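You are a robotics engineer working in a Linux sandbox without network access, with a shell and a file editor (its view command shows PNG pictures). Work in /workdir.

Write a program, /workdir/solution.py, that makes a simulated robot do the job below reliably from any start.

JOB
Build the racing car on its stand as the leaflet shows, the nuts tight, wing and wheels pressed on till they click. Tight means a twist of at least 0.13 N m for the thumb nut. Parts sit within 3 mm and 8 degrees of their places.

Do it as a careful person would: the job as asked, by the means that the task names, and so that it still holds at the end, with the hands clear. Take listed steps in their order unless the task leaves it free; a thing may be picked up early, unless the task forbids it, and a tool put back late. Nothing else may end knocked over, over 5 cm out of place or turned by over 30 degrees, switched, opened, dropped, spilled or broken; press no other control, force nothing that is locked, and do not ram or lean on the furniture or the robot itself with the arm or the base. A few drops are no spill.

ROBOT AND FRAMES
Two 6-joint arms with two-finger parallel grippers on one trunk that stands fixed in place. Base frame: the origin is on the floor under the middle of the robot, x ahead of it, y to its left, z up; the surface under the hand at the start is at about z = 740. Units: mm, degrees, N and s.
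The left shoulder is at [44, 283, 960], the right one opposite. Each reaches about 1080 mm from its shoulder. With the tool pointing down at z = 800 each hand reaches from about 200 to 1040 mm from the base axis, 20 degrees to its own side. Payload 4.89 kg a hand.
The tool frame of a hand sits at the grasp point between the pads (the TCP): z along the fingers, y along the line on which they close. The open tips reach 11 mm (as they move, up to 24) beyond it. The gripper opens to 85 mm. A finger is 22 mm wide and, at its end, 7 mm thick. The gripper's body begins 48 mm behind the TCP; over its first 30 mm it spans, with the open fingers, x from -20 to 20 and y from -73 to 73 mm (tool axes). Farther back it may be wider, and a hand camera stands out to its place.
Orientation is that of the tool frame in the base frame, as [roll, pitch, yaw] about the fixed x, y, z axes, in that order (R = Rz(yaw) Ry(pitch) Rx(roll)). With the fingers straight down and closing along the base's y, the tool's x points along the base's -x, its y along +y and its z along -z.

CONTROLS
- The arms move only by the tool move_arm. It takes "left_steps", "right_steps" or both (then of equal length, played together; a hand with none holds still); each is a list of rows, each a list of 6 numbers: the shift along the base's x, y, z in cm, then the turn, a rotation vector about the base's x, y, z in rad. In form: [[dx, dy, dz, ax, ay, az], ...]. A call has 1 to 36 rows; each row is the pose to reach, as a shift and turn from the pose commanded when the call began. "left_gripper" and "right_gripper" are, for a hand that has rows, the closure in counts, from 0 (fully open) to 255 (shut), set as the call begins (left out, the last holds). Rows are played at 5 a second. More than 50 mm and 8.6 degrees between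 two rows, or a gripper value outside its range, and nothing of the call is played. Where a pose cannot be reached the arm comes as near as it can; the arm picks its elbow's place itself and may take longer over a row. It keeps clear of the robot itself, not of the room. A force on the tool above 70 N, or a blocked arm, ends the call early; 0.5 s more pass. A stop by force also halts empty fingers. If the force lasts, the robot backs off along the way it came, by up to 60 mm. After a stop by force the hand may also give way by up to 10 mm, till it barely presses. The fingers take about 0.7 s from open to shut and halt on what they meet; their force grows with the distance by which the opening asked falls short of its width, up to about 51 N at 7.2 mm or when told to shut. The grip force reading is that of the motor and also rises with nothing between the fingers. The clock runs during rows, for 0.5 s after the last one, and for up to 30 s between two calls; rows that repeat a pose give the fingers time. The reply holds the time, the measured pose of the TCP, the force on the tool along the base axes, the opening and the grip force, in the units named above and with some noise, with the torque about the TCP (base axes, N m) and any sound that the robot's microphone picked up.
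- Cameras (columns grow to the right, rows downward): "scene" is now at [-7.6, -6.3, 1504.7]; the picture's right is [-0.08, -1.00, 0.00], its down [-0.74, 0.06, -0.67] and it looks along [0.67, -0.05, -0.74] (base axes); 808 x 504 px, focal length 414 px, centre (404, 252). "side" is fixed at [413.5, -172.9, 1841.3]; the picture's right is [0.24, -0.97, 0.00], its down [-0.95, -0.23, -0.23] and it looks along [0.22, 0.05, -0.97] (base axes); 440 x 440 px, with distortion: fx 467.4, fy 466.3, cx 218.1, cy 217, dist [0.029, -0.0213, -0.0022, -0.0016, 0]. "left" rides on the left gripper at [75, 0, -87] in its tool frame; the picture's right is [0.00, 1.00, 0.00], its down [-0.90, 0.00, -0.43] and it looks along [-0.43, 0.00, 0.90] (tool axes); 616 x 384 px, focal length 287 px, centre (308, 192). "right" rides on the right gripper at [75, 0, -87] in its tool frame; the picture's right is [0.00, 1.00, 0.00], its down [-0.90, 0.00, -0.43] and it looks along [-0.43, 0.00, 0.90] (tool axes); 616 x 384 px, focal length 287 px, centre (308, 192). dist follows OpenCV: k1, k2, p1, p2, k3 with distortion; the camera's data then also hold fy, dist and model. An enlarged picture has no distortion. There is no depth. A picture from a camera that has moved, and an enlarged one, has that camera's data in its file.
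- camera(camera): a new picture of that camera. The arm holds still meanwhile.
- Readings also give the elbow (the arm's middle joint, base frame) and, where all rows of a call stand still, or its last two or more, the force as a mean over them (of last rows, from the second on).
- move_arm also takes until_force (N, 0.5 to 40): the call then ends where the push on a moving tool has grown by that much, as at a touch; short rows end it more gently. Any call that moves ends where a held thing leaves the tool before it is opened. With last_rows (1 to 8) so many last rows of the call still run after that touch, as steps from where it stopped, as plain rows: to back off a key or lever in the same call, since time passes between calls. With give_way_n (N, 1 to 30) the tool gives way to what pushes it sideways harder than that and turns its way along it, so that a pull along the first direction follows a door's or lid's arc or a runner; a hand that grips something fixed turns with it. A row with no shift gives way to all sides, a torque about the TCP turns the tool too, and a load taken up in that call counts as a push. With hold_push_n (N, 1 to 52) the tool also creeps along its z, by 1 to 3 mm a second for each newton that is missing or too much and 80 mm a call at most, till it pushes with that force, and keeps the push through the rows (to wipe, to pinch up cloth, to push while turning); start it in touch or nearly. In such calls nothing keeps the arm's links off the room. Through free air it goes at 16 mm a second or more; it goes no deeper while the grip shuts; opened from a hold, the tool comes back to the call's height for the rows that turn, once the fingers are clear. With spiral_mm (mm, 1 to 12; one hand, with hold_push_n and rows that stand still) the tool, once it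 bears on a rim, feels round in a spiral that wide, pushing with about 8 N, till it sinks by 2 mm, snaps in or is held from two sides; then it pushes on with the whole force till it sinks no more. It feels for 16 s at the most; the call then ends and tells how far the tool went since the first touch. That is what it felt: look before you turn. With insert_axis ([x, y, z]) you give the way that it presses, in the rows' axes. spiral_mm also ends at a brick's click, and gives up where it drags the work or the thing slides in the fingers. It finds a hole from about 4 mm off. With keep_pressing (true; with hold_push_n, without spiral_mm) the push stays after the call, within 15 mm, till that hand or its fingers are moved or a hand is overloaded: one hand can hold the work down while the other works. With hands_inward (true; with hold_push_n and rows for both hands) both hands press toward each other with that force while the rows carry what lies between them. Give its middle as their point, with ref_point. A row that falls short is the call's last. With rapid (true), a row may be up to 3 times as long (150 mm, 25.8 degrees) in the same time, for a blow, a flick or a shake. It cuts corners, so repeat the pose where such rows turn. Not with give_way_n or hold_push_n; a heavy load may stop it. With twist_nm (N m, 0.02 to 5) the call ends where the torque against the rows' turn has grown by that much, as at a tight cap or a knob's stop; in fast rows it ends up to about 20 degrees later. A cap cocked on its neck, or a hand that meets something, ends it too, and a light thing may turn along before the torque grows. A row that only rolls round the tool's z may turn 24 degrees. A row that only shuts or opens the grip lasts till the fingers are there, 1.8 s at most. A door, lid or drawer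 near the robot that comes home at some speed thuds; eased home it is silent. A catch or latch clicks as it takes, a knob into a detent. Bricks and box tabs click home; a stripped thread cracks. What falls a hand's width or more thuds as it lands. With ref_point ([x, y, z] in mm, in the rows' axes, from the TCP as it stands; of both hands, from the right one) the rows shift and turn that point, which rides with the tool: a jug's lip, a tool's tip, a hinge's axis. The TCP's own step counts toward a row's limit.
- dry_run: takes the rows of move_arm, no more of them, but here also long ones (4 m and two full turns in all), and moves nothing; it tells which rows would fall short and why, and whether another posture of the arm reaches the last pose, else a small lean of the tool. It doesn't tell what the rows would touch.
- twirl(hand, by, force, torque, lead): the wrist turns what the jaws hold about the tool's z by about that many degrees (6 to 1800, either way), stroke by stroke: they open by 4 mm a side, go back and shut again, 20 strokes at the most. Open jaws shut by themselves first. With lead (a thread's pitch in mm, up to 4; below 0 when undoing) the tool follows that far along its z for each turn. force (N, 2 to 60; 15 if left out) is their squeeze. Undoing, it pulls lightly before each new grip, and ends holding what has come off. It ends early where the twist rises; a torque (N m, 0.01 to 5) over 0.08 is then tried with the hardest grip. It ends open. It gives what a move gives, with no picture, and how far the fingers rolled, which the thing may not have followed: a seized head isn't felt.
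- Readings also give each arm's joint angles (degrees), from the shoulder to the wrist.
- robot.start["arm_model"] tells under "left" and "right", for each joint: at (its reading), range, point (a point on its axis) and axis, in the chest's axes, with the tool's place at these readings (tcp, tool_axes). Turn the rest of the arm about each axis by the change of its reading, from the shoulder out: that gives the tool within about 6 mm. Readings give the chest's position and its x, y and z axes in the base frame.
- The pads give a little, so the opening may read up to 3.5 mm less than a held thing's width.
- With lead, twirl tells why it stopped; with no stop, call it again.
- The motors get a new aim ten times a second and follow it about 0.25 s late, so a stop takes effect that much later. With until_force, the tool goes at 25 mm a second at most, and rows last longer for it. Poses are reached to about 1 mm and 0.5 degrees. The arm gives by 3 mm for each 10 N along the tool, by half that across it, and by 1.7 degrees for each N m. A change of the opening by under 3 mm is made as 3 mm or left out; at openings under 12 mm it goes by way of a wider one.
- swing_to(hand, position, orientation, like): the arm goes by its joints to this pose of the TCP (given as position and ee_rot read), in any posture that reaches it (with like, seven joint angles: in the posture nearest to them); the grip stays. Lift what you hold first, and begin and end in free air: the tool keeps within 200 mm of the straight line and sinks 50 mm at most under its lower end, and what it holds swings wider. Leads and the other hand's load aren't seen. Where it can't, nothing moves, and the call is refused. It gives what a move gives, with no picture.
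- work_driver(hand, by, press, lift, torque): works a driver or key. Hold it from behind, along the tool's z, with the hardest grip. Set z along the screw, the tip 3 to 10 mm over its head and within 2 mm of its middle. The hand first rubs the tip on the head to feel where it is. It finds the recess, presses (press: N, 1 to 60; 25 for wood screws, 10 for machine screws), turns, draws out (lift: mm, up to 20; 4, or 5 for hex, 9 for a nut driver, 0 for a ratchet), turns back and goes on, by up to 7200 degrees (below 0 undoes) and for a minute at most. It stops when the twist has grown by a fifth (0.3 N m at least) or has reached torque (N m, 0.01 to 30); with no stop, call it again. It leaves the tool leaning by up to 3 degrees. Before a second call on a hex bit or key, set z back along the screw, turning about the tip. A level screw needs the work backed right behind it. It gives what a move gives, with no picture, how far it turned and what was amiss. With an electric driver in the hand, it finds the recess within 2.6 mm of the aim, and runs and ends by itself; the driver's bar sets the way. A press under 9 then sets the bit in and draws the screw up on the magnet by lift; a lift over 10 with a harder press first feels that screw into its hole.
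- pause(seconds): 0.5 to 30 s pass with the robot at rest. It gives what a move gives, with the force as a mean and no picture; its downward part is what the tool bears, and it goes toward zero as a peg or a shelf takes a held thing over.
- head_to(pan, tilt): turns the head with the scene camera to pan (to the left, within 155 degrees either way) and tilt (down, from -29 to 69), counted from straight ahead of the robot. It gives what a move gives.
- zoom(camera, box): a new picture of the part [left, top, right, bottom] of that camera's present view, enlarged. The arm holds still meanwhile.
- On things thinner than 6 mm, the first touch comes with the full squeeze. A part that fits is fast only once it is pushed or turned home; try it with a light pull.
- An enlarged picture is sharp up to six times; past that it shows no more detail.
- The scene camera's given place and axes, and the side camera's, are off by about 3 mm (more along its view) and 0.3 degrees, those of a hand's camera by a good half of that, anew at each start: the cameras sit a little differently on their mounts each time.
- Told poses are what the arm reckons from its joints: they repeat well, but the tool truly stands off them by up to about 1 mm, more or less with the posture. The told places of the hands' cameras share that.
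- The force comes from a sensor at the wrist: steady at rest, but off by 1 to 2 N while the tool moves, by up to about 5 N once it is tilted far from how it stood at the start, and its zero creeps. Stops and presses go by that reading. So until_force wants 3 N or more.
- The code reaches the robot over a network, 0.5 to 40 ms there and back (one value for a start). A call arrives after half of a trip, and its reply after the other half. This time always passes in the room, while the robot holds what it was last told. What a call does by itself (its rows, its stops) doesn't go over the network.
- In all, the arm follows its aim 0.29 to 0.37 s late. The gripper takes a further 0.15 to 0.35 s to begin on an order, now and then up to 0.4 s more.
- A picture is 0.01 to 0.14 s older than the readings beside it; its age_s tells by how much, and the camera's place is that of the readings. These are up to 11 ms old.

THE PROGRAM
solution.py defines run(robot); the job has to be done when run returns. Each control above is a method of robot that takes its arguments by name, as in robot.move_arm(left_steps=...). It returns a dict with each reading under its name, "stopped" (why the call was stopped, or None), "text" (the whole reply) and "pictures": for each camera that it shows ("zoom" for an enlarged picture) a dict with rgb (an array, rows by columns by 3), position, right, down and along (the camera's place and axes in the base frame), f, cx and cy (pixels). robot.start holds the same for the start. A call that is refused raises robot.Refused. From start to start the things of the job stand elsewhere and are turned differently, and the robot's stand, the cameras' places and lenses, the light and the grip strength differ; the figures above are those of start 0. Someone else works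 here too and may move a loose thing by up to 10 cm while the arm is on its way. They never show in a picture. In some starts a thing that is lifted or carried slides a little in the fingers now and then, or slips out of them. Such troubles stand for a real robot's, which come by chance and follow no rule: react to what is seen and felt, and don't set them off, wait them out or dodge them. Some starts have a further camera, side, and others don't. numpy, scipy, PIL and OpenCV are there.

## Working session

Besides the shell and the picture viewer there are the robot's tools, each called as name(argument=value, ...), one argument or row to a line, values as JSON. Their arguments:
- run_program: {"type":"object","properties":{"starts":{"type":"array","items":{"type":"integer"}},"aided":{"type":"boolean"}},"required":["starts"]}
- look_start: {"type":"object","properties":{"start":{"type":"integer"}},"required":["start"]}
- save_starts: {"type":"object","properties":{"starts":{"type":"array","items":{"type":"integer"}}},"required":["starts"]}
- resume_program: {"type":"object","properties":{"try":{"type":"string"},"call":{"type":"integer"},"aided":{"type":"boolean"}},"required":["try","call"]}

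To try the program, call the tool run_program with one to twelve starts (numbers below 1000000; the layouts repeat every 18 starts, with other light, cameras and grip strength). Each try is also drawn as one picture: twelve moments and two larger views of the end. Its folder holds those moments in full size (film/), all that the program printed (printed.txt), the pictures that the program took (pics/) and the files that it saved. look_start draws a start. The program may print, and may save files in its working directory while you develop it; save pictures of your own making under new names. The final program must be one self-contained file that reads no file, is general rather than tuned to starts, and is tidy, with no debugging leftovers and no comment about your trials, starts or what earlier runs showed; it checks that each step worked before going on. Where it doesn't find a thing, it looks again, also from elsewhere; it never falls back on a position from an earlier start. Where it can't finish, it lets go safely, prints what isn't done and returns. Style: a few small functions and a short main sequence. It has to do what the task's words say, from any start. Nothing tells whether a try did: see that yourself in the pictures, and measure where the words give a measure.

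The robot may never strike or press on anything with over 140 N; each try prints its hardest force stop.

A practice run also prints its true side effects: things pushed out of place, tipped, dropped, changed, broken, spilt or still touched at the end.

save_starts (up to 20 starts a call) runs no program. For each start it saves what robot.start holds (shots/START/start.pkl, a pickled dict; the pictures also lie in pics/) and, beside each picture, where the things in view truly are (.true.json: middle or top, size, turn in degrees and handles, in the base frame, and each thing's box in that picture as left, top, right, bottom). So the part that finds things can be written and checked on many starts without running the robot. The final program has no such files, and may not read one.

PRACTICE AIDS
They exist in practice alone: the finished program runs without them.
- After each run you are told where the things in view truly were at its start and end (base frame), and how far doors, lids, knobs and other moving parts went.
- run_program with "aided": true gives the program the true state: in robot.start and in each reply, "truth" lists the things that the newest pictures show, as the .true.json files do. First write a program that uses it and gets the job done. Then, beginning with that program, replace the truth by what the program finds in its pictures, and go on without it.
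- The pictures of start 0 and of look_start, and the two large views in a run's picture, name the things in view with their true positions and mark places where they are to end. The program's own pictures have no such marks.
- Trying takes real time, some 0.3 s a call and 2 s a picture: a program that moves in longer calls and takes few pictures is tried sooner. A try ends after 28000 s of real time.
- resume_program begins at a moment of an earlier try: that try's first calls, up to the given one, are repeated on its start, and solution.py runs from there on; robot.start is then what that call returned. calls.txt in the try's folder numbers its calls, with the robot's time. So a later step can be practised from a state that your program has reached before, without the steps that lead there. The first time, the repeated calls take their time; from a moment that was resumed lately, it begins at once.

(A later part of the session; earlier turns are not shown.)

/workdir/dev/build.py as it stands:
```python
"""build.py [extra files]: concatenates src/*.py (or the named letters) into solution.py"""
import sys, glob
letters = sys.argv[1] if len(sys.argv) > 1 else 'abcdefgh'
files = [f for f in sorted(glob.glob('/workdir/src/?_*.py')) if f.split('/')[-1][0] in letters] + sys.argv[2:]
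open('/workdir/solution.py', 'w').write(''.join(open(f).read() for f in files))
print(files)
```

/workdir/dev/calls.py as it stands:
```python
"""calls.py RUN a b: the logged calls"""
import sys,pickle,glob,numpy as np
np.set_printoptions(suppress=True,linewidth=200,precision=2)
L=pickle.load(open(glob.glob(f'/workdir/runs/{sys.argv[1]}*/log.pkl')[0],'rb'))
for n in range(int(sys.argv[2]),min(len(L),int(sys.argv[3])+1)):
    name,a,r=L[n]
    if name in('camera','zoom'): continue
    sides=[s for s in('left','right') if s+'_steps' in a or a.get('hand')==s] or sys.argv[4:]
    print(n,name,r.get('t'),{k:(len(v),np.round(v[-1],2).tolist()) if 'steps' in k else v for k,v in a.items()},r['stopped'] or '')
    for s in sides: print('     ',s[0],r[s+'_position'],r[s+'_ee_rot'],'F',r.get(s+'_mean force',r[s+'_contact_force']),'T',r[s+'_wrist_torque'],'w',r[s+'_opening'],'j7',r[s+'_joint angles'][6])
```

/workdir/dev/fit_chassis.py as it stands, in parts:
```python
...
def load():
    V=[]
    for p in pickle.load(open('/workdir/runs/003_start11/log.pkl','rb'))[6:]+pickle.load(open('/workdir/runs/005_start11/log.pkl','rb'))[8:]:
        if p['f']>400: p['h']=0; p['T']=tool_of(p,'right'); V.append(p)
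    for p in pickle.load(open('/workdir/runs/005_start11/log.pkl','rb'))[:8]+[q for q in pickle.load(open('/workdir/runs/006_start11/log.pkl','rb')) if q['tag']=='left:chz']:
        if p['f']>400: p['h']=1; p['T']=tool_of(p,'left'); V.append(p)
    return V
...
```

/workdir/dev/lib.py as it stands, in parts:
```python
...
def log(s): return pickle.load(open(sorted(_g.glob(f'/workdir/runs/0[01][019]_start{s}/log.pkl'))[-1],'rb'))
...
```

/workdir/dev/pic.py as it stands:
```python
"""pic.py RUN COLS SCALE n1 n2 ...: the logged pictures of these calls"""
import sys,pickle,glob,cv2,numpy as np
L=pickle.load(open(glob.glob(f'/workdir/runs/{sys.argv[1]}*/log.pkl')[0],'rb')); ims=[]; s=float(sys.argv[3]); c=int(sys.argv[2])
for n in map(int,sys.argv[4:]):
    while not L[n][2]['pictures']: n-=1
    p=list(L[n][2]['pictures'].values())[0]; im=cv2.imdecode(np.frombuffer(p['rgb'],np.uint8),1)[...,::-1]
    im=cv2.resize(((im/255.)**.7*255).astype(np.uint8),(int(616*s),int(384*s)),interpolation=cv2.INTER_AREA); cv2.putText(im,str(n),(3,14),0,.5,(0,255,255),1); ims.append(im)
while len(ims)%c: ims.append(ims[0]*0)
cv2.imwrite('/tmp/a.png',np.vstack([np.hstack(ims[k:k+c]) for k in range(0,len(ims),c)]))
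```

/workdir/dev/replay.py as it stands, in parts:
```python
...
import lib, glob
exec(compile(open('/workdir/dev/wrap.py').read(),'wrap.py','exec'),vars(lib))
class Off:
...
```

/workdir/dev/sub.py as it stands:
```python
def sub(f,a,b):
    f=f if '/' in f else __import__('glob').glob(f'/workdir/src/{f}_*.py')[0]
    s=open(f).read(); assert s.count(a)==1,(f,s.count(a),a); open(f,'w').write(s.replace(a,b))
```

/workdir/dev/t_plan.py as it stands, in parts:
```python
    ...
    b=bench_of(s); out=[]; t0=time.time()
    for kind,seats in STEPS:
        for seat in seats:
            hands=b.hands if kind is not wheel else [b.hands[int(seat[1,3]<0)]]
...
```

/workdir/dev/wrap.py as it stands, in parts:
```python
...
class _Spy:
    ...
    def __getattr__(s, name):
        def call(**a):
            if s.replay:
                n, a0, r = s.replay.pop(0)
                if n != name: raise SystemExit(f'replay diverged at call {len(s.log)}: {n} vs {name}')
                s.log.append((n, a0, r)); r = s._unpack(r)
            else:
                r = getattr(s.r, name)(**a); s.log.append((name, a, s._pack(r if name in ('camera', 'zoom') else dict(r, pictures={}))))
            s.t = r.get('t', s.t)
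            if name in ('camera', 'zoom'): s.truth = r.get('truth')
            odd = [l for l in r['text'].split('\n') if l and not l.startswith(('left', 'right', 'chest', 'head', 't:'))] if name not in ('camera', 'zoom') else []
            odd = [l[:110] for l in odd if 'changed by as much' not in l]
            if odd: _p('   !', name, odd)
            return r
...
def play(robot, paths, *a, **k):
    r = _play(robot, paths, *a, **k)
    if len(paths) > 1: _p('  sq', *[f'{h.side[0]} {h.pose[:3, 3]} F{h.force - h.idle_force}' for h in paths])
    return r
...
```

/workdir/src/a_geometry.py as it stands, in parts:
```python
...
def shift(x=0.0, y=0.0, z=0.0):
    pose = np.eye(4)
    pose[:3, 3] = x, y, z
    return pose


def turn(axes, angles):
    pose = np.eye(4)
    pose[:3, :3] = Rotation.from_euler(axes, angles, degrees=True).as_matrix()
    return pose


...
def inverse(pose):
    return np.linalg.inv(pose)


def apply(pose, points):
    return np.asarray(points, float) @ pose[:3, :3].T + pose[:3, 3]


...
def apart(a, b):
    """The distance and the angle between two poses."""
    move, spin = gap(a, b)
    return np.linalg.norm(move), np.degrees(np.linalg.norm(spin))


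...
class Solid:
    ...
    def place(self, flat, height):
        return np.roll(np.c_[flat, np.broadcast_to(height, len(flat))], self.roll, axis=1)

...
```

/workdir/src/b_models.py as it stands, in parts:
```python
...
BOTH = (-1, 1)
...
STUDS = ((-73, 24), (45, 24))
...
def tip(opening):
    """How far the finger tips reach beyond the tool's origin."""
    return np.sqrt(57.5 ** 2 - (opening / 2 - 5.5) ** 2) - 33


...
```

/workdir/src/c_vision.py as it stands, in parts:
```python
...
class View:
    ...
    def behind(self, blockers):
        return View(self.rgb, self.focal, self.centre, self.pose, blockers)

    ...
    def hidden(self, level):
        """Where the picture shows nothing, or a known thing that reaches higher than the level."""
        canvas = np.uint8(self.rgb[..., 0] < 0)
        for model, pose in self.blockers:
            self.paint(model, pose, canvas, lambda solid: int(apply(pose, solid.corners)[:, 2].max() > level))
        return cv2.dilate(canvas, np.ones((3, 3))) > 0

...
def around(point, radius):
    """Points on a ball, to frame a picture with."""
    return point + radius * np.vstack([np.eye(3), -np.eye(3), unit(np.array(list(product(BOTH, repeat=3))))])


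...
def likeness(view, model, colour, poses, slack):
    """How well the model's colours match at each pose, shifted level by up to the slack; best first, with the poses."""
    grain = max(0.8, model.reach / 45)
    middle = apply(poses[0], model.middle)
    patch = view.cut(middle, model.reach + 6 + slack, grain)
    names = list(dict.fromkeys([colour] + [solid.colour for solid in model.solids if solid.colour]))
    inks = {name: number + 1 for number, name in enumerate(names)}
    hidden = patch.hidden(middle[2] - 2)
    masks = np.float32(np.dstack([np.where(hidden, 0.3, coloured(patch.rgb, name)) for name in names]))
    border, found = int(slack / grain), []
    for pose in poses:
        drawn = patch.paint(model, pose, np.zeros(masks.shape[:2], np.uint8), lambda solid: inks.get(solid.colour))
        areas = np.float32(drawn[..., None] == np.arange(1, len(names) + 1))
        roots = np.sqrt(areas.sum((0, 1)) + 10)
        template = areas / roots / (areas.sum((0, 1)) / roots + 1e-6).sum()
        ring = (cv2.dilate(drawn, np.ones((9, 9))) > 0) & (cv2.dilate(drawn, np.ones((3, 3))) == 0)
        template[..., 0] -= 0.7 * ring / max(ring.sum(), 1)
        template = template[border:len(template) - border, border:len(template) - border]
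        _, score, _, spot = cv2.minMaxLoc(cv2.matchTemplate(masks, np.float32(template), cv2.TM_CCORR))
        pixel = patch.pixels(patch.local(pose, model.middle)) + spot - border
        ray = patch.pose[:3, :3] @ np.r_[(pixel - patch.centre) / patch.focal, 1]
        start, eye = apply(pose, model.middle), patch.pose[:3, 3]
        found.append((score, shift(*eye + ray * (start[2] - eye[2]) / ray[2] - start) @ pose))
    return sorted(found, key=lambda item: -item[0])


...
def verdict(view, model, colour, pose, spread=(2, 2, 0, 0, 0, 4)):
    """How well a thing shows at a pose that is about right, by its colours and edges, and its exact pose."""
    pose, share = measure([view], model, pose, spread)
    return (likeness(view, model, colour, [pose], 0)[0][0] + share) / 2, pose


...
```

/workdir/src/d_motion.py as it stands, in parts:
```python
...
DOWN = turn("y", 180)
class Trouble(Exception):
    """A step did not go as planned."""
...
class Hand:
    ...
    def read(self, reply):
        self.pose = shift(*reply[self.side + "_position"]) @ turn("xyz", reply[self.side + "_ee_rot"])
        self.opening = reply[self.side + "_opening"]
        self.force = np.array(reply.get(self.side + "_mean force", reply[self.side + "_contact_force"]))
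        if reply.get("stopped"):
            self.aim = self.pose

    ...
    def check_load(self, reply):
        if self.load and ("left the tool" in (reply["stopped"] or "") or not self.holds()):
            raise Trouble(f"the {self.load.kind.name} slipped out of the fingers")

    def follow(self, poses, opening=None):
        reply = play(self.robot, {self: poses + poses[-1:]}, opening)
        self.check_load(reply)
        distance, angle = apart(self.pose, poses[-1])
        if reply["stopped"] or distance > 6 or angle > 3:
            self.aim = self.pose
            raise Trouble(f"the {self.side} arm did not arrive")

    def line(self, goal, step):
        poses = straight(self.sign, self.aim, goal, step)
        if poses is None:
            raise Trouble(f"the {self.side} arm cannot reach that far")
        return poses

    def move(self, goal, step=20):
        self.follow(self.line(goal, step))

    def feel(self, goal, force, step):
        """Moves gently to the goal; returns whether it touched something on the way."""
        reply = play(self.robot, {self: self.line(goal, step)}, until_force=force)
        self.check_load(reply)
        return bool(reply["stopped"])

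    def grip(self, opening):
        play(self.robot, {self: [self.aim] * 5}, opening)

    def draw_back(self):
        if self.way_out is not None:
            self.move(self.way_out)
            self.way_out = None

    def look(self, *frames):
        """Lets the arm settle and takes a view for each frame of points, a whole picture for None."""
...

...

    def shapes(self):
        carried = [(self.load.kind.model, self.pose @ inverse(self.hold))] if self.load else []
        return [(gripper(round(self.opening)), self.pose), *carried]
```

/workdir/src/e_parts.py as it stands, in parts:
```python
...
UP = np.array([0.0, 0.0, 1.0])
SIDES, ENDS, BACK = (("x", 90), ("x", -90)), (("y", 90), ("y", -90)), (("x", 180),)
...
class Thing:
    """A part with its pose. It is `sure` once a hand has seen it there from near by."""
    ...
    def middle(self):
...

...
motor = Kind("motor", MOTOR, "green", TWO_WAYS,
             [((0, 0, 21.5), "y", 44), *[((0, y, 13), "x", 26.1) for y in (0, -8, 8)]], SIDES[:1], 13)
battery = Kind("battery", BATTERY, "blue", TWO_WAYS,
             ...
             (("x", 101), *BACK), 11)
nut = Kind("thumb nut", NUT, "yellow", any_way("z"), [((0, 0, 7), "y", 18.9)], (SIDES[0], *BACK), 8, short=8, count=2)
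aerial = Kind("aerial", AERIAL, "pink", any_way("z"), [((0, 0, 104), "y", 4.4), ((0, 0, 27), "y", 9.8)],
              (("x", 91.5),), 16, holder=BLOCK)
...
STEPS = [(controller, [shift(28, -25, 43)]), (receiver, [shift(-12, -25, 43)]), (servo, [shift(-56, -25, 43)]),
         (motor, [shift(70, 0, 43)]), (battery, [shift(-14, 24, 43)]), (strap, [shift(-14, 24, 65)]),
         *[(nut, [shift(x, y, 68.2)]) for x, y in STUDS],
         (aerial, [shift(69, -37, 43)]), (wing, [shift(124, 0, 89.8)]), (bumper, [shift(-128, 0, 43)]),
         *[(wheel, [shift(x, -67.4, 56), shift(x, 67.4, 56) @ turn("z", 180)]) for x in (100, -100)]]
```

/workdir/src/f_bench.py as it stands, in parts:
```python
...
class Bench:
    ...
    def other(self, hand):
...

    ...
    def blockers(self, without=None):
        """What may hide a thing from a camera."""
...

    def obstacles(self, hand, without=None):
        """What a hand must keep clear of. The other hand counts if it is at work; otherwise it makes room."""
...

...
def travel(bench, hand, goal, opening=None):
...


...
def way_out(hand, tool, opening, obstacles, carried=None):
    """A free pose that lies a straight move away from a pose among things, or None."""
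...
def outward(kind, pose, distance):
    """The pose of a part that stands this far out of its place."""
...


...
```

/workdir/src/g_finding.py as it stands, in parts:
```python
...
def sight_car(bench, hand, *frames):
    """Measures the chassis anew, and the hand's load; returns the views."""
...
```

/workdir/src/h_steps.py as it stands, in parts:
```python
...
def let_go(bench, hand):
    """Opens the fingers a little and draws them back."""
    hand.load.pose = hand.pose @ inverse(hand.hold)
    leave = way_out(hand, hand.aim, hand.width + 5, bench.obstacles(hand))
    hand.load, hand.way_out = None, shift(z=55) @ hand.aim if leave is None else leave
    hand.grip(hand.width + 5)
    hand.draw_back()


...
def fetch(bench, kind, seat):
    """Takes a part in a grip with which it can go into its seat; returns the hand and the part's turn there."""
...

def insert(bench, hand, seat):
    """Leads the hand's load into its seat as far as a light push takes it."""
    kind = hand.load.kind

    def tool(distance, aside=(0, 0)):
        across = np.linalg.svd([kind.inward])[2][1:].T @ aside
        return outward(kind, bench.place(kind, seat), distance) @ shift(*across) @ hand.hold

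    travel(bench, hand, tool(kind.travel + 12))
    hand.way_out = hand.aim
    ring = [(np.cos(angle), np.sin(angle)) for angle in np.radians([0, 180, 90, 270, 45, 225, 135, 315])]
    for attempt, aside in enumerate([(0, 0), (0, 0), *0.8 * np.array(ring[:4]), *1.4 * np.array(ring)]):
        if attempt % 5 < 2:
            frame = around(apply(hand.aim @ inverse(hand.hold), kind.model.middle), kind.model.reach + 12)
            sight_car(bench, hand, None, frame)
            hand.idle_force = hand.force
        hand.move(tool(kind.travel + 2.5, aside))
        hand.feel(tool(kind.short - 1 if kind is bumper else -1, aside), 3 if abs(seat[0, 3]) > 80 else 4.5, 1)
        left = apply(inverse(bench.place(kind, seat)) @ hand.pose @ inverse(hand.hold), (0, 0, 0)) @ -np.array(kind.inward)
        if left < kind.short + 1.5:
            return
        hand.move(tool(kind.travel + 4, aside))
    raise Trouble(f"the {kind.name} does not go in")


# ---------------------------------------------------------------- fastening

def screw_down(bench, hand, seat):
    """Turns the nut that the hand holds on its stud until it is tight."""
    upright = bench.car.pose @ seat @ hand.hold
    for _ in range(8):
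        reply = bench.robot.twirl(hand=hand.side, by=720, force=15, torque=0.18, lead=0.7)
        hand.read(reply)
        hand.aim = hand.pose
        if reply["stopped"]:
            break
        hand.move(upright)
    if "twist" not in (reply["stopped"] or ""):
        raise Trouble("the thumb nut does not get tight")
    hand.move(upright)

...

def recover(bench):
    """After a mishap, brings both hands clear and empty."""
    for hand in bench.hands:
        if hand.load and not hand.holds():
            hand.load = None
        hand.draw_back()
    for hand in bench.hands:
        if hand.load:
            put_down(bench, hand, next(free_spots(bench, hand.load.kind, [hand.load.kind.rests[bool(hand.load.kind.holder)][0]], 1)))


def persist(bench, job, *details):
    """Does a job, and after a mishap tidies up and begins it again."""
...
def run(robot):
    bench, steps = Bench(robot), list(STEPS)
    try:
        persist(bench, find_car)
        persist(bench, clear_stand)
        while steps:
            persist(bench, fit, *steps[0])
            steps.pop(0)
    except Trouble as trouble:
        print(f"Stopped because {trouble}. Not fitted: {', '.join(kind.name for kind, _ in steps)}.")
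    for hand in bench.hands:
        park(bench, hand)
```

```bash
cd /workdir/dev && python3 - <<'E'
import pickle,glob
L=pickle.load(open(glob.glob('/workdir/runs/013*/log.pkl')[0],'rb'))
r=L[199][2]; print([k for k in r]); print(r.get('heard'))
from sub import sub
sub('d','''        reply = play(self.robot, {self: poses + poses[-1:]}, opening)
        self.check_load(reply)
        distance, angle = apart(self.pose, poses[-1])
        if reply["stopped"] or distance > 6 or angle > 3:
            self.aim = self.pose
            raise Trouble(f"the {self.side} arm did not arrive")
''','''        """Moves through poses in free air, and corrects the last one if need be."""
        for _ in range(2):
            reply = play(self.robot, {self: poses + poses[-1:]}, opening)
            self.check_load(reply)
            distance, angle = apart(self.pose, poses[-1])
            if reply["stopped"] or distance > 3 and np.linalg.norm(self.force) > 9:
                raise Trouble(f"the {self.side} arm met something")
            if distance < 3 and angle < 2:
                return
            self.aim = self.pose
            poses = self.line(poses[-1], 10)
        raise Trouble(f"the {self.side} arm did not arrive")
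''')
sub('e','''(SIDES[0], *BACK), 8, short=8, count=2)''','''(SIDES[0], *BACK), 8,
           short=4.3, count=2)''')
sub('e','SIDES[:1], 13)','SIDES[:1], 11.5)')
s=open('../src/e_parts.py').read()
a=s.index('STEPS = ')
s=s[:a]+'''STEPS = [(controller, shift(28, -25, 43)), (receiver, shift(-12, -25, 43)), (servo, shift(-56, -25, 43)),
         (motor, shift(70, 0, 44.5)), (battery, shift(-14, 24, 43)), (strap, shift(-14, 24, 65)),
         *[(nut, shift(x, y, 68.2)) for x, y in STUDS],
         (aerial, shift(69, -37, 43)), (wing, shift(124, 0, 89.8)), (bumper, shift(-128, 0, 43)),
         *[(wheel, shift(x, s * 67.4, 56) @ turn("z", 90 + s * 90)) for x in (100, -100) for s in BOTH]]
'''
open('../src/e_parts.py','w').write(s)
s=open('../src/h_steps.py').read()
a=s.index('def insert('); b=s.index('def recover(')
s=s[:a]+'''def insert(bench, hand, seat):
    """Leads the hand's load into its seat as far as a light push takes it."""
    kind = hand.load.kind

    def tool(distance, aside=(0, 0)):
        across = np.linalg.svd([kind.inward])[2][1:].T @ aside
        return outward(kind, bench.place(kind, seat), distance) @ shift(*across) @ hand.hold

    travel(bench, hand, tool(kind.travel + 12))
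    hand.way_out = hand.aim
    ring = np.array([(np.cos(angle), np.sin(angle)) for angle in np.radians([0, 180, 90, 270, 45, 225, 135, 315])])
    for aside in [(0, 0), (0, 0), *0.8 * ring[:4], *1.4 * ring]:
        sight_car(bench, hand, None, around(hand.carried().middle, kind.model.reach + 12))
        hand.idle_force = hand.force
        hand.move(tool(kind.travel + 2.5, aside))
        hand.feel(tool(max(kind.short - 2, -0.3), aside), 3, 1)
        if -(inverse(bench.place(kind, seat)) @ hand.carried().pose)[:3, 3] @ kind.inward < kind.short + 2:
            return
        hand.move(outward(kind, hand.aim @ inverse(hand.hold), kind.travel + 8 - kind.short) @ hand.hold, 4)
    raise Trouble(f"the {kind.name} does not go in")


# ---------------------------------------------------------------- fastening

def screw_down(bench, hand, seat):
    """Turns the nut that the hand holds on its stud until it is tight."""
    upright = shift(z=1.5) @ bench.car.pose @ seat @ hand.hold
    for _ in range(10):
        reply = bench.robot.twirl(hand=hand.side, by=720, force=15, torque=0.18, lead=0.7)
        hand.read(reply)
        hand.aim = hand.pose
        if reply["stopped"]:
            break
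        play(bench.robot, {hand: [upright] * 2})
    if "twist" not in (reply["stopped"] or ""):
        raise Trouble("the thumb nut does not get tight")


def brace(bench, helper, kind, seat):
    """Sets a hand's shut fingers against the car where they take up a push on this seat; returns their way."""
    if kind is wing:
        way, tool = -UP, bench.car.pose @ shift(-97, 0, 67.4 + tip(0)) @ DOWN
    else:
        side, paired = helper.sign, any(k is wheel and s[0, 3] == seat[0, 3] for k, s in bench.fitted)
        spot = shift(seat[0, 3], side * (80.7 if paired else 70.5), 56) @ turn("zx", (-90 * side, -15 * side))
        way, tool = -side * bench.car.pose[:3, 1], bench.car.pose @ spot @ DOWN @ shift(11, 0, 5 - tip(0))
    near = shift(*-6 * way) @ tool
    travel(bench, helper, shift(z=50) @ near, 0)
    helper.way_out = helper.aim
    helper.move(near)
    helper.look()
    helper.idle_force = helper.force
    helper.feel(shift(*way) @ tool, 3, 1)
    return way, near


def squeeze(bench, pushes):
    """Has both hands push along their ways, equally and ever harder; returns whether something clicked."""
    def push_with(force):
        paths = {}
        for hand, way in pushes.items():
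            lacking = force + (hand.force - hand.idle_force) @ way
            give = 0.15 + 0.15 * (way @ hand.aim[:3, 2]) ** 2
            paths[hand] = [shift(*way * np.clip(lacking * give, -6, 2)) @ hand.aim] * 3
        return "click" in play(bench.robot, paths)["text"]

    for force in range(4, 56, 3):
        if clicked := push_with(force):
            break
    for force in np.linspace(force, 0, 5)[1:]:
        push_with(force)
    return clicked


def press_home(bench, hand, seat):
    """Presses the hand's load on till it clicks, while the other hand keeps the car from tipping or sliding."""
    kind, helper = hand.load.kind, bench.other(hand)
    counter, near = brace(bench, helper, kind, seat)
    clicked = squeeze(bench, {hand: (bench.car.pose @ seat)[:3, :3] @ kind.inward, helper: counter})
    helper.move(near)
    helper.draw_back()
    if not clicked:
        raise Trouble(f"the {kind.name} does not click")


def check_seat(bench, hand, kind, seat):
    """Looks whether a part sits in its place."""
    views = sight_car(bench, hand, None, around(apply(bench.car.pose @ seat, kind.model.middle), kind.model.reach + 15))
    view = views[1].behind(bench.blockers())
    score, pose = verdict(view, kind.model, kind.colour, bench.car.pose @ seat, (0.5, 0.5, 3, 3, 3, 2))
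    return score, inverse(bench.car.pose @ seat) @ pose


def fit(bench, kind, seat):
    """Does one step of the leaflet."""
    hand, twin = fetch(bench, kind, seat)
    seat = seat @ twin
    insert(bench, hand, seat)
    if kind is nut:
        screw_down(bench, hand, seat)
    elif kind.snaps:
        press_home(bench, hand, seat)
    let_go(bench, hand)
    check_seat(bench, hand, kind, seat)
    bench.fitted.append((kind, seat))


def straighten(bench):
    """Slides the car by its strap's rib back to where it stood, if the work has shifted it."""
    hand = bench.hands[1]
    hand.hold, hand.width = shift(-14, 24, 71 + tip(11.6)) @ DOWN, 11.6
    for _ in range(4):
        travel(bench, hand, shift(z=60) @ bench.car.pose @ hand.hold, 22)
        sight_car(bench, hand, None)
        if np.linalg.norm((bench.car.pose - bench.stand)[:2, 3]) < 1.2:
            return
        hand.way_out = hand.aim
        hand.feel(bench.car.pose @ hand.hold, 6, 4)
        hand.grip(0)
        hand.move(bench.stand @ inverse(bench.car.pose) @ hand.aim, 1)
        bench.car.pose = bench.stand
        hand.grip(22)
        hand.draw_back()


'''+s[b:]
s=s.replace('''    hand.load.pose = hand.pose @ inverse(hand.hold)
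    leave = way_out(hand, hand.aim, hand.width + 5, bench.obstacles(hand))
    hand.load, hand.way_out = None, shift(z=55) @ hand.aim if leave is None else leave
    hand.grip(hand.width + 5)
''','''    hand.load.pose, opening = hand.carried().pose, max(hand.opening, hand.width + 5)
    leave = way_out(hand, hand.aim, opening, bench.obstacles(hand))
    hand.load, hand.way_out = None, shift(z=55) @ hand.aim if leave is None else leave
    hand.grip(opening)
''')
s=s.replace('''            steps.pop(0)
''','''            steps.pop(0)
        persist(bench, straighten)
''')
open('../src/h_steps.py','w').write(s)
sub('d','''    def shapes(self):
        carried = [(self.load.kind.model, self.pose @ inverse(self.hold))] if self.load else []
''','''    def carried(self):
        return Thing(self.load.kind, self.pose @ inverse(self.hold))

    def shapes(self):
        carried = [(self.load.kind.model, self.carried().pose)] if self.load else []
''')
sub('c','hidden = patch.hidden(middle[2] - 2)','hidden = patch.hidden(middle[2])')
sub('/workdir/dev/t_plan.py','''    for kind,seats in STEPS:
        for seat in seats:''','''    for kind,seats in STEPS:
        for seat in [seats]:''')
sub('/workdir/dev/wrap.py','''odd = [l[:110] for l in odd if 'changed by as much' not in l]''','''odd = [l[:110] for l in odd if 'changed by as much' not in l and not l.startswith('strokes')]''')
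E
cd .. && python3 dev/build.py abcdefgh dev/wrap.py >/dev/null
```

```text
['stopped', 'text', 't', 'left_position', 'left_ee_rot', 'left_contact_force', 'left_wrist_torque', 'left_opening', 'left_grip_force', 'left_joint angles', 'left_elbow', 'right_position', 'right_ee_rot', 'right_contact_force', 'right_wrist_torque', 'right_opening', 'right_grip_force', 'right_joint angles', 'right_elbow', "right joints allow a turn about the tool's z of", 'chest position', 'chest axes', 'head pan, tilt', 'heard', 'stopped in row 18 (right hand)', 'truth', 'pictures']
thud
```

run_program(
  starts=[3,9],
  aided=true,
)

```text
start 3: the program ran to its end; ended at 796 s after 336 calls; force stops 0; side effects: rc wing is still touched; picture: runs/015_start3/film.png
truly, at the start (base frame, mm): car battery middle [406.0, 239.0, 751.0], turned -55.0 degrees; finned controller middle [432.0, -115.0, 751.0], turned 6.0 degrees; small receiver middle [406.0, -175.0, 749.0], turned -49.0 degrees; steering servo middle [513.0, -191.0, 757.0], turned 45.0 degrees; car motor middle [835.0, -271.0, 753.0], turned 161.0 degrees; battery strap middle [570.0, 78.0, 747.0], turned 80.0 degrees; front bumper middle [676.0, -146.0, 748.0], turned -119.0 degrees; aerial tube middle [563.0, -297.0, 808.0], turned -114.0 degrees; racing wheel middle [518.0, 214.0, 776.0], turned 2.0 degrees; racing wheel middle [521.0, 146.0, 776.0], turned -178.0 degrees; racing wheel middle [602.0, 217.0, 776.0], turned 2.0 degrees; racing wheel middle [605.0, 149.0, 776.0], turned -178.0 degrees; thumb nut middle [462.0, 60.0, 746.0], turned 9.0 degrees; thumb nut middle [585.0, -196.0, 746.0], turned 23.0 degrees; rear wing middle [715.0, -273.0, 750.0], turned -61.0 degrees; wheel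 board middle [561.0, 181.0, 746.0], turned -88.0 degrees
truly, at the end (base frame, mm): car battery middle [283.0, -16.0, 754.0], turned -90.0 degrees; finned controller middle [324.0, -64.0, 754.0], turned -90.0 degrees; small receiver middle [284.0, -65.0, 752.0], turned -90.0 degrees; steering servo middle [237.0, -64.0, 760.0], turned -90.0 degrees; car motor middle [367.0, -39.0, 758.0], turned 90.0 degrees; battery strap middle [283.0, -15.0, 772.0], turned 90.0 degrees; front bumper middle [676.0, -146.0, 748.0], turned -119.0 degrees; aerial tube middle [365.0, -76.0, 803.0], turned -98.0 degrees; racing wheel middle [518.0, 214.0, 776.0], turned 2.0 degrees; racing wheel middle [521.0, 146.0, 776.0], turned -178.0 degrees; racing wheel middle [602.0, 217.0, 776.0], turned 2.0 degrees; racing wheel middle [605.0, 149.0, 776.0], turned -178.0 degrees; thumb nut middle [224.0, -15.0, 775.0], turned 2.0 degrees; thumb nut middle [342.0, -15.0, 775.0], turned 31.0 degrees; rear wing middle [427.0, -39.0, 800.0], turned -90.0 degrees; car chassis middle [293.0, -39.0, 770.0], turned -90.0 degrees
truly, parts that move: brown mailer right front ear turns from 90 (shut) to 0 (open) degrees: -0 at the start, -0 to -0 on the way, -0 at the end
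The motor slipped out of the fingers.
The wing does not click.
Stopped because the right arm met something. Not fitted: wing, bumper, wheel, wheel, wheel, wheel.

start 9: the program ran to its end; ended at 891 s after 369 calls; force stops 0; side effects: none; picture: runs/015_start9/film.png
truly, at the start (base frame, mm): car battery middle [634.0, 350.0, 751.0], turned -84.0 degrees; finned controller middle [666.0, -203.0, 751.0], turned 9.0 degrees; small receiver middle [722.0, -176.0, 749.0], turned -61.0 degrees; steering servo middle [559.0, -96.0, 757.0], turned 177.0 degrees; car motor middle [570.0, -3.0, 753.0], turned -84.0 degrees; battery strap middle [775.0, 267.0, 747.0], turned -154.0 degrees; front bumper middle [577.0, -286.0, 748.0], turned -22.0 degrees; aerial tube middle [699.0, -279.0, 808.0], turned -77.0 degrees; racing wheel middle [586.0, 262.0, 776.0], turned -1.0 degrees; racing wheel middle [586.0, 194.0, 776.0], turned 180.0 degrees; racing wheel middle [670.0, 261.0, 776.0], turned -1.0 degrees; racing wheel middle [670.0, 193.0, 776.0], turned 180.0 degrees; thumb nut middle [649.0, -76.0, 746.0], turned -154.0 degrees; thumb nut middle [845.0, -260.0, 746.0], turned -74.0 degrees; rear wing middle [767.0, -83.0, 750.0], turned -24.0 degrees; wheel board middle [627.0, 228.0, 746.0], turned -91.0 degrees
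truly, at the end (base frame, mm): car battery middle [704.0, 34.0, 794.0], turned -90.0 degrees; finned controller middle [746.0, -15.0, 794.0], turned 91.0 degrees; small receiver middle [706.0, -15.0, 792.0], turned -89.0 degrees; steering servo middle [659.0, -16.0, 800.0], turned -90.0 degrees; car motor middle [788.0, 10.0, 798.0], turned -89.0 degrees; battery strap middle [704.0, 33.0, 812.0], turned -89.0 degrees; front bumper middle [577.0, -286.0, 748.0], turned -22.0 degrees; aerial tube middle [787.0, -26.0, 843.0], turned -56.0 degrees; racing wheel middle [586.0, 262.0, 776.0], turned -1.0 degrees; racing wheel middle [586.0, 194.0, 776.0], turned 180.0 degrees; racing wheel middle [670.0, 261.0, 776.0], turned -1.0 degrees; racing wheel middle [670.0, 193.0, 776.0], turned 180.0 degrees; thumb nut middle [645.0, 33.0, 815.0], turned -85.0 degrees; thumb nut middle [763.0, 34.0, 815.0], turned -50.0 degrees; rear wing middle [483.0, 10.0, 750.0], turned -90.0 degrees; brown mailer right front ear middle [548.0, 649.0, 741.0], turned to -0.0 degrees (shut 90.0, open 0.0)
truly, parts that move: brown mailer right front ear turns from 90 (shut) to 0 (open) degrees: -0 at the start, -0 to -0 on the way, -0 at the end
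The left arm did not arrive.
The left arm finds no free way.
The left arm finds no free way.
The left arm finds no free way.
The left arm finds no free way.
Stopped because the left arm finds no free way. Not fitted: wing, bumper, wheel, wheel, wheel, wheel.
```

```bash
cd /workdir
grep -v 'spot\|confirm.*True\|  car\|  hold\|last look.*True\|picked' runs/015_start3/log.txt | cut -c1-200 | sed -n '12,200p'; echo; grep -v 'spot\|confirm.*True\|  car\|  hold\|last look.*True\|picked' runs/015_start9/log.txt | cut -c1-200 | sed -n '20,60p'
```

```text
[145 205s] SEAT servo 0.71 [ 0.24 -0.19  0.32 -0.49  0.05 -0.51] true-est [-0.6 -0.5 -0.5] yaw -90.0 tilt 0
[145 205s] plan motor seat ('right', 0, 0, array([ 0. ,  0. , 15.5]), array([688., -40., 785.,  -0.])) 0.6s
[152 219s]    ! move_arm ['stopped in row 4 (right hand): the held thing left the tool; the commanded pose is now the measured one']
[152 219s] RECOVER the motor slipped out of the fingers ['fit', 'fetch', 'pick', 'draw_back', 'move', 'follow', 'check_load']
[161 232s] plan motor seat ('right', 0, 0, array([ 0. ,  0. , 15.5]), array([688., -40., 785.,  -0.])) 0.1s
[174 254s]   feel False goal-pose [-0.15 -0.49 -0.43] F [ 0.3 -0.4  0. ]
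[179 259s] SEAT motor 0.71 [-0.23 -0.53  0.16 -1.76  0.62 -0.77] true-est [-0.6 -0.3 -0.5] yaw 90.0 tilt 0
[179 259s] plan battery seat ('left', 0, 0, array([0., 0., 9.]), array([604., -16., 784.,  -0.])) 0.4s
[193 284s]   feel False goal-pose [-0.06 -0.25 -0.1 ] F [-0.3 -0.2  0.4]
[198 288s] SEAT battery 0.79 [-0.12  0.14 -0.04 -0.06  0.26  0.02] true-est [-0.9 -0.5 -1. ] yaw -90.0 tilt 0
[198 288s] plan strap seat ('left', 0, 0, array([0. , 0. , 5.5]), array([604., -16., 806.,   0.])) 0.5s
[211 308s]   feel True goal-pose [ 0.21 -0.04 -0.32] F [-0.6 -0.3  1.1]
[216 313s] SEAT strap 0.77 [-0.15  0.26  0.    0.58 -0.37 -0.14] true-est [-0.9 -0.6 -1.1] yaw 90.0 tilt 0
[216 313s] plan thumb nut seat ('left', 0, 0, array([0. , 0. , 3.5]), array([545., -16., 809., 150.])) 0.5s
[229 332s]   feel True goal-pose [-0.01 -0.07 -1.96] F [-0.9 -0.6  0.9]
[230 382s]    ! twirl ['fingers rolled: 720.0']
[232 433s]    ! twirl ['fingers rolled: 720.0']
[234 485s]    ! twirl ['fingers rolled: 720.0']
[236 498s]    ! twirl ['fingers rolled: 1.0', 'stopped: the twist at the wrist rose to the torque asked for']
[241 502s] SEAT thumb nut 0.61 [ 0.21 -0.15  1.22 -0.03  0.4   0.32] true-est [-0.9 -0.4 -0.6] yaw 3.0 tilt 0
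[241 502s] plan thumb nut seat ('right', 0, 0, array([0. , 0. , 3.5]), array([663., -15., 810.,  31.])) 0.4s
[255 526s]   feel True goal-pose [ 0.19 -0.75 -5.14] F [ 0.9 -0.6 -0.4]
[261 531s]   feel True goal-pose [ 0.13  0.33 -2.6 ] F [ 0.9 -1.1  0.7]
[262 581s]    ! twirl ['fingers rolled: 720.0']
[264 632s]    ! twirl ['fingers rolled: 720.0']
[266 684s]    ! twirl ['fingers rolled: 720.0']
[268 698s]    ! twirl ['fingers rolled: 1.0', 'stopped: the twist at the wrist rose to the torque asked for']
[273 702s] SEAT thumb nut 0.56 [-0.31  0.08  1.78  0.35 -0.72  0.11] true-est [-0.9 -0.1 -0.6] yaw 32.0 tilt 0
[273 702s] plan aerial seat ('right', 0, 0, array([ 0.,  0., 95.]), array([686., -76., 784.,  16.])) 0.8s
[286 724s]   feel True goal-pose [ 0.12  0.04 -1.64] F [ 0.  -0.4  0.4]
[291 728s] SEAT aerial 0.67 [ 0.79 -0.01 -0.32  0.06 -0.79 -0.04] true-est [-0.8 -0.9 -0.9] yaw -97.0 tilt 1
[291 728s] plan wing seat ('right', 0, 0, array([0. , 0. , 6.5]), array([740., -38., 831.,   1.])) 0.1s
[304 748s]   feel False goal-pose [ 0.04  0.17 -0.02] F [ 0.7 -0.8 -0.2]
[308 757s]   feel True goal-pose [ 0.25 -0.18 -1.44] F [-1.5 -0.8  0.6]
[309 758s]   sq r [740.7 -38.  863.7] F[-0.64  0.01 -0.49] l [519.3 -40.7 832. ] F[-0.39  0.3   2.97]
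[310 759s]   sq r [741.  -38.  862.1] F[-0.25 -0.26  1.36] l [519.4 -40.7 832. ] F[-0.81  0.73  5.43]
[311 761s]   sq r [741.1 -37.9 861.9] F[-0.92 -0.48  5.52] l [519.3 -40.7 832. ] F[-1.08  1.17  7.59]
[312 762s]   sq r [741.2 -37.8 861.9] F[-1.94 -1.18  9.46] l [519.3 -40.7 832. ] F[-1.82  1.96 11.69]
[313 763s]   sq r [741.2 -37.8 861.9] F[-2.41 -1.49 11.73] l [519.3 -40.7 832. ] F[-2.15  2.36 14.04]
[314 764s]   sq r [741.2 -37.7 861.8] F[-3.05 -1.94 15.37] l [519.3 -40.7 831.9] F[-2.83  3.14 18.19]
[315 765s]   sq r [741.2 -37.7 861.8] F[-3.8  -2.37 19.21] l [519.3 -40.7 831.9] F[-3.09  3.56 20.45]
[316 767s]   sq r [741.2 -37.7 861.8] F[-4.58 -2.81 22.99] l [519.3 -40.7 831.9] F[-3.29  3.98 22.5 ]
[317 768s]   sq r [741.2 -37.6 861.7] F[-5.15 -3.23 26.49] l [519.3 -40.7 831.9] F[-3.96  4.78 26.73]
[318 769s]   sq r [741.2 -37.6 861.7] F[-5.51 -3.5  28.6 ] l [519.3 -40.7 831.9] F[-4.31  5.19 28.96]
[319 770s]   sq r [741.2 -37.6 861.7] F[-5.73 -3.72 30.32] l [519.3 -40.7 831.9] F[-5.05  5.86 33.11]
[320 771s]   sq r [741.2 -37.6 861.7] F[-6.46 -4.11 34.1 ] l [519.3 -40.7 831.9] F[-5.29  6.28 35.46]
[321 772s]    ! move_arm ['heard: snap']
[321 772s]   sq r [740.8 -37.8 860.8] F[-7.61 -5.21 36.51] l [519.3 -40.8 831.9] F[-5.62  6.64 37.58]
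[322 774s]   sq r [740.8 -37.8 860.8] F[-7.72 -5.26 39.53] l [519.3 -40.8 831.9] F[-6.4   7.4  41.83]
[323 775s]   sq r [740.8 -37.8 860.8] F[-8.47 -5.66 43.25] l [519.3 -40.8 831.9] F[-6.55  7.79 43.89]
[324 776s]   sq r [740.8 -37.8 860.8] F[-9.15 -6.09 46.66] l [519.3 -40.8 831.9] F[-7.2   8.52 47.88]
[325 777s]   sq r [740.7 -37.8 860.8] F[-9.72 -6.38 48.75] l [519.3 -40.8 831.9] F[-7.51  8.94 50.2 ]
[326 778s]   sq r [740.7 -37.8 860.7] F[-10.62  -6.88  52.37] l [519.3 -40.8 831.9] F[-7.71  9.23 52.24]
[327 780s]   sq r [740.7 -37.8 860.8] F[-9.68 -6.28 46.81] l [519.3 -40.8 831.9] F[-6.65  8.03 45.89]
[328 781s]   sq r [740.7 -37.8 860.8] F[-7.87 -5.13 35.94] l [519.3 -40.8 831.9] F[-5.11  6.13 35.3 ]
[329 782s]   sq r [740.7 -37.8 860.8] F[-6.03 -3.85 24.53] l [519.4 -40.8 831.9] F[-2.97  3.8  22.36]
[330 783s]   sq r [740.7 -37.8 860.8] F[-4.03 -2.55 13.35] l [519.4 -40.8 832. ] F[-0.87  1.49  9.48]
[332 786s] RECOVER the wing does not click ['fit', 'press_home']
[336 796s] END real 840 cpu 40

[190 286s]   feel False goal-pose [-0.11  0.1  -0.45] F [0.6 0.8 0.8]
[195 291s] SEAT strap 0.76 [ 0.59 -0.2  -0.23  0.93 -0.35  0.22] true-est [-0.4 -0.4 -0.8] yaw -90.0 tilt 0
[195 291s] plan thumb nut seat ('right', 0, 0, array([0. , 0. , 3.5]), array([644.,  34., 809.,  30.])) 0.6s
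[209 318s]   feel True goal-pose [-0.21  0.18 -2.42] F [ 0.3 -0.4  0.3]
[210 370s]    ! twirl ['fingers rolled: 720.0']
[212 424s]    ! twirl ['fingers rolled: 720.0']
[214 478s]    ! twirl ['fingers rolled: 720.0']
[216 492s]    ! twirl ['fingers rolled: 0.0', 'stopped: the twist at the wrist rose to the torque asked for']
[221 496s] SEAT thumb nut 0.60 [-0.49  0.03  1.79 -0.42 -0.38 -0.3 ] true-est [-0.7  0.6  0.3] yaw -85.0 tilt 0
[221 496s] plan thumb nut seat ('right', 0, 0, array([0. , 0. , 3.5]), array([ 764.,   34.,  808., -150.])) 0.4s
[234 517s]   feel True goal-pose [-0.33 -0.69 -5.25] F [ 0.4 -1.   0. ]
[240 523s]   feel True goal-pose [ 0.33  0.08 -2.55] F [ 0.6 -0.2  0.7]
[241 576s]    ! twirl ['fingers rolled: 720.0']
[243 630s]    ! twirl ['fingers rolled: 720.0']
[245 684s]    ! twirl ['fingers rolled: 720.0']
[247 698s]    ! twirl ['fingers rolled: 0.0', 'stopped: the twist at the wrist rose to the torque asked for']
[252 702s] SEAT thumb nut 0.56 [ 0.14  0.06  1.02 -0.09  0.77  0.01] true-est [-0.8  0.5  0.4] yaw -50.0 tilt 0
[252 702s] plan aerial seat ('right', 0, 0, array([ 0.,  0., 95.]), array([788., -27., 783.,  15.])) 0.8s
[265 725s]   feel False goal-pose [-0.34 -0.14 -0.11] F [ 0.5 -0.8  0.4]
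[270 730s] SEAT aerial 0.77 [ 0.17  0.2   0.05 -0.28 -0.19  0.04] true-est [-1.2  1.4 -0.2] yaw -56.0 tilt 0
[270 730s] plan wing seat ('right', 15, 15, array([0.9, 0. , 9.1]), array([843.,  10., 830.,   0.])) 0.3s
[283 752s]   feel True goal-pose [-0.32  0.6  -6.19] F [0.9 0.  1.7]
[289 758s]   feel True goal-pose [ 0.2  -0.36 -5.61] F [ 0.1 -0.3  0.3]
[295 765s]   feel False goal-pose [-0.06  0.04 -0.49] F [ 0.2 -0.7  0.8]
[297 770s] RECOVER the left arm did not arrive ['fit', 'press_home', 'brace', 'travel', 'follow']
[305 784s]   feel False goal-pose [-0.15 -0.35 -1.09] F [ 0.7 -0.1  2.8]
[307 787s] plan wing seat ('left', 0, 0, array([0. , 0. , 6.5]), array([843.,  10., 830.,   0.])) 0.0s
[315 805s] RECOVER the left arm finds no free way ['fit', 'insert', 'travel', 'route']
[321 812s]   feel True goal-pose [-0.63 -0.26 -1.09] F [0.7 0.9 0.5]
[323 816s] plan wing seat ('left', 0, 0, array([0. , 0. , 6.5]), array([843.,  10., 830.,   0.])) 0.0s
[330 827s] RECOVER the left arm finds no free way ['fit', 'insert', 'travel', 'route']
[336 836s]   feel True goal-pose [ 0.09 -0.39 -1.28] F [0.5 0.9 0.5]
[338 840s] plan wing seat ('left', 0, 0, array([0. , 0. , 6.5]), array([843.,  10., 830.,   0.])) 0.1s
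[345 852s] RECOVER the left arm finds no free way ['fit', 'insert', 'travel', 'route']
[351 861s]   feel True goal-pose [ 0.07  0.05 -1.32] F [ 0.6  0.4 -0.6]
[353 864s] plan wing seat ('left', 0, 0, array([0. , 0. , 6.5]), array([843.,  10., 830.,   0.])) 0.0s
[360 876s] RECOVER the left arm finds no free way ['fit', 'insert', 'travel', 'route']
[366 883s]   feel True goal-pose [ 0.29  0.52 -1.21] F [0.6 0.8 0.5]
[369 890s] END real 803 cpu 40
```

```bash
cd /workdir/dev && python3 calls.py 015_start9 295 298 right; python3 - <<'E'
import pickle,glob
L=pickle.load(open(glob.glob('/workdir/runs/015_start9/log.pkl')[0],'rb'))
for n in (214,216): print(L[n][2]['text'][:1200]); print()
print(L[296][2]['text']); print(L[297][2]['text'])
E
```

```text
295 move_arm 765.2 {'until_force': 3, 'right_steps': (11, [-0.0, 0.0, -1.05, -0.0, 0.0, 0.0])} 
      r [837.1, 10.2, 867.0] [179.5, 15.3, 180.0] F [0.2, -0.7, 0.8] T [0.08, 0.06, 0.04] w 9.9 j7 21.0
296 move_arm 768.9 {'left_steps': (16, [22.16, -51.1, -21.17, 0.0, 0.0, 0.0]), 'left_gripper': 255} 
      l [612.8, 28.2, 896.0] [-179.9, 0.0, -179.9] F [-0.2, 1.1, -0.8] T [-0.15, 0.0, 0.0] w 0.0 j7 24.0
297 move_arm 769.8 {'left_steps': (4, [0.88, -1.92, -0.77, 0.0, 0.0, 0.0]), 'left_gripper': 255} 
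      l [613.8, 27.1, 896.3] [-179.9, 0.1, -179.9] F [0.0, 1.2, -1.0] T [-0.17, 0.02, 0.01] w 0.0 j7 24.0
298 move_arm 770.9 {'right_steps': (2, [0.05, -0.04, 1.94, -0.01, 0.0, 0.0])} 
      r [837.4, 9.6, 886.7] [-179.9, 14.8, -179.8] F [0.3, -0.3, -0.4] T [0.04, 0.02, 0.01] w 9.9 j7 20.9
t: 478.1
left_position: [400.1, 520.2, 1100.2]
left_ee_rot: [-179.9, 0.0, -179.9]
left_contact_force: [0.9, -0.2, -1.0]
left_mean force: [0.42, -0.04, -0.9]
left_wrist_torque: [0.03, 0.13, 0.01]
left_opening: 16.8
left_grip_force: 0.1
left_joint angles: [-38.7, -22.7, 0.0, 114.1, 91.4, 89.9, -38.6]
left_elbow: [-62.9, 311.9, 1352.1]
right_position: [644.5, 33.5, 836.0]
right_ee_rot: [179.5, -1.0, -149.8]
right_contact_force: [0.0, -0.5, 0.1]
right_mean force: [-0.03, -0.43, -0.12]
right_wrist_torque: [0.07, 0.0, 0.0]
right_opening: 27.9
right_grip_force: 0.0
right_joint angles: [27.2, 43.0, 0.0, 76.2, 118.1, 89.6, -3.0]
right_elbow: [313.9, -281.0, 1270.9]
chest position: [0.2, 0.0, 960.0]
chest axes: [[1.0, 0.0, 0.0], [0.0, 1.0, 0.0], [0.0, 0.0, 1.0]]
head pan, tilt: [3.4, 47.9]
fingers rolled: 720.0
strokes: 6

t: 492.2
left_position: [400.1, 520.1, 1100.2]
left_ee_rot: [-179.9, 0.0, -179.9]
left_contact_force: [0.3, 0.6, -0.7]
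left_mean force: [0.28, 0.02, -0.93]
left_wrist_torque: [-0.08, 0.06, 0.01]
left_opening: 16.8
left_grip_force: 0.0
left_joint angles: [-38.7, -22.7, 0.0, 114.1, 91.4, 89.9, -38.6]
left_elbow: [-62.9, 311.9, 1352.1]
right_position: [645.1, 33.2, 837.7]
right_ee_rot: [180.0, -0.1, -159.7]
right_contact_force: [0.5, -0.6, -0.3]
right_mean force: [0.36, -0.87, -0.33]
right_wrist_torque: [0.07, 0.06, -0.01]
right_opening: 27.9
right_grip_force: 0.1
right_joint angles: [27.3, 42.5, 0.0, 77.0, 119.4, 90.0, 7.0]
right_elbow: [311.9, -282.0, 1272.9]
chest position: [0.2, 0.0, 960.0]
chest axes: [[1.0, 0.0, 0.0], [0.0, 1.0, 0.0], [0.0, 0.0, 1.0]]
head pan, tilt: [3.4, 47.9]
fingers rolled: 0.0
strokes: 2
stopped: the twist at the wrist rose to the torque asked for

t: 768.9
left_position: [612.8, 28.2, 896.0]
left_ee_rot: [-179.9, 0.0, -179.9]
left_contact_force: [-0.2, 1.1, -0.8]
left_wrist_torque: [-0.15, 0.0, 0.0]
left_opening: 0.0
left_grip_force: 39.2
left_joint angles: [23.9, 31.0, 0.0, 87.4, 118.4, 89.9, 24.0]
left_elbow: [256.8, 325.0, 1323.9]
left hand out of reach, approached as far as the arm can: row 14 (row 14: the arm would meet the other arm; short by 23.0 mm and 0.0 degrees)
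right_position: [837.2, 10.0, 867.0]
right_ee_rot: [179.5, 15.3, 180.0]
right_contact_force: [0.1, -0.4, 0.6]
right_wrist_torque: [0.04, 0.04, 0.03]
right_opening: 9.9
right_grip_force: 48.7
right_joint angles: [21.7, 55.9, 0.0, 52.3, 122.6, 95.1, 21.0]
right_elbow: [384.2, -284.1, 1197.8]
left joints allow a turn about the tool's z of: [30.0, -90.0]
chest position: [0.2, 0.0, 960.0]
chest axes: [[1.0, -0.0001, 0.0], [0.0001, 1.0, 0.0], [0.0, 0.0, 1.0]]
head pan, tilt: [3.4, 47.9]
t: 769.8
left_position: [613.8, 27.1, 896.3]
left_ee_rot: [-179.9, 0.1, -179.9]
left_contact_force: [0.0, 1.2, -1.0]
left_wrist_torque: [-0.17, 0.02, 0.01]
left_opening: 0.0
left_grip_force: 39.5
left_joint angles: [23.9, 31.1, 0.0, 87.1, 118.4, 89.9, 24.0]
left_elbow: [258.1, 324.0, 1324.0]
left hand out of reach, approached as far as the arm can: row 1 (row 1: the arm would meet the other arm; short by 7.0 mm and 0.0 degrees)
right_position: [837.1, 10.4, 866.9]
right_ee_rot: [179.5, 15.3, 180.0]
right_contact_force: [0.4, -0.7, 0.7]
right_wrist_torque: [0.06, 0.08, 0.03]
right_opening: 9.9
right_grip_force: 48.9
right_joint angles: [21.7, 55.9, 0.0, 52.3, 122.6, 95.1, 21.0]
right_elbow: [385.0, -283.0, 1197.9]
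left joints allow a turn about the tool's z of: [0.0, 0.0]
chest position: [0.2, 0.0, 960.0]
chest axes: [[1.0, 0.0, 0.0], [0.0, 1.0, 0.0], [0.0, 0.0, 1.0]]
head pan, tilt: [3.4, 47.9]
```

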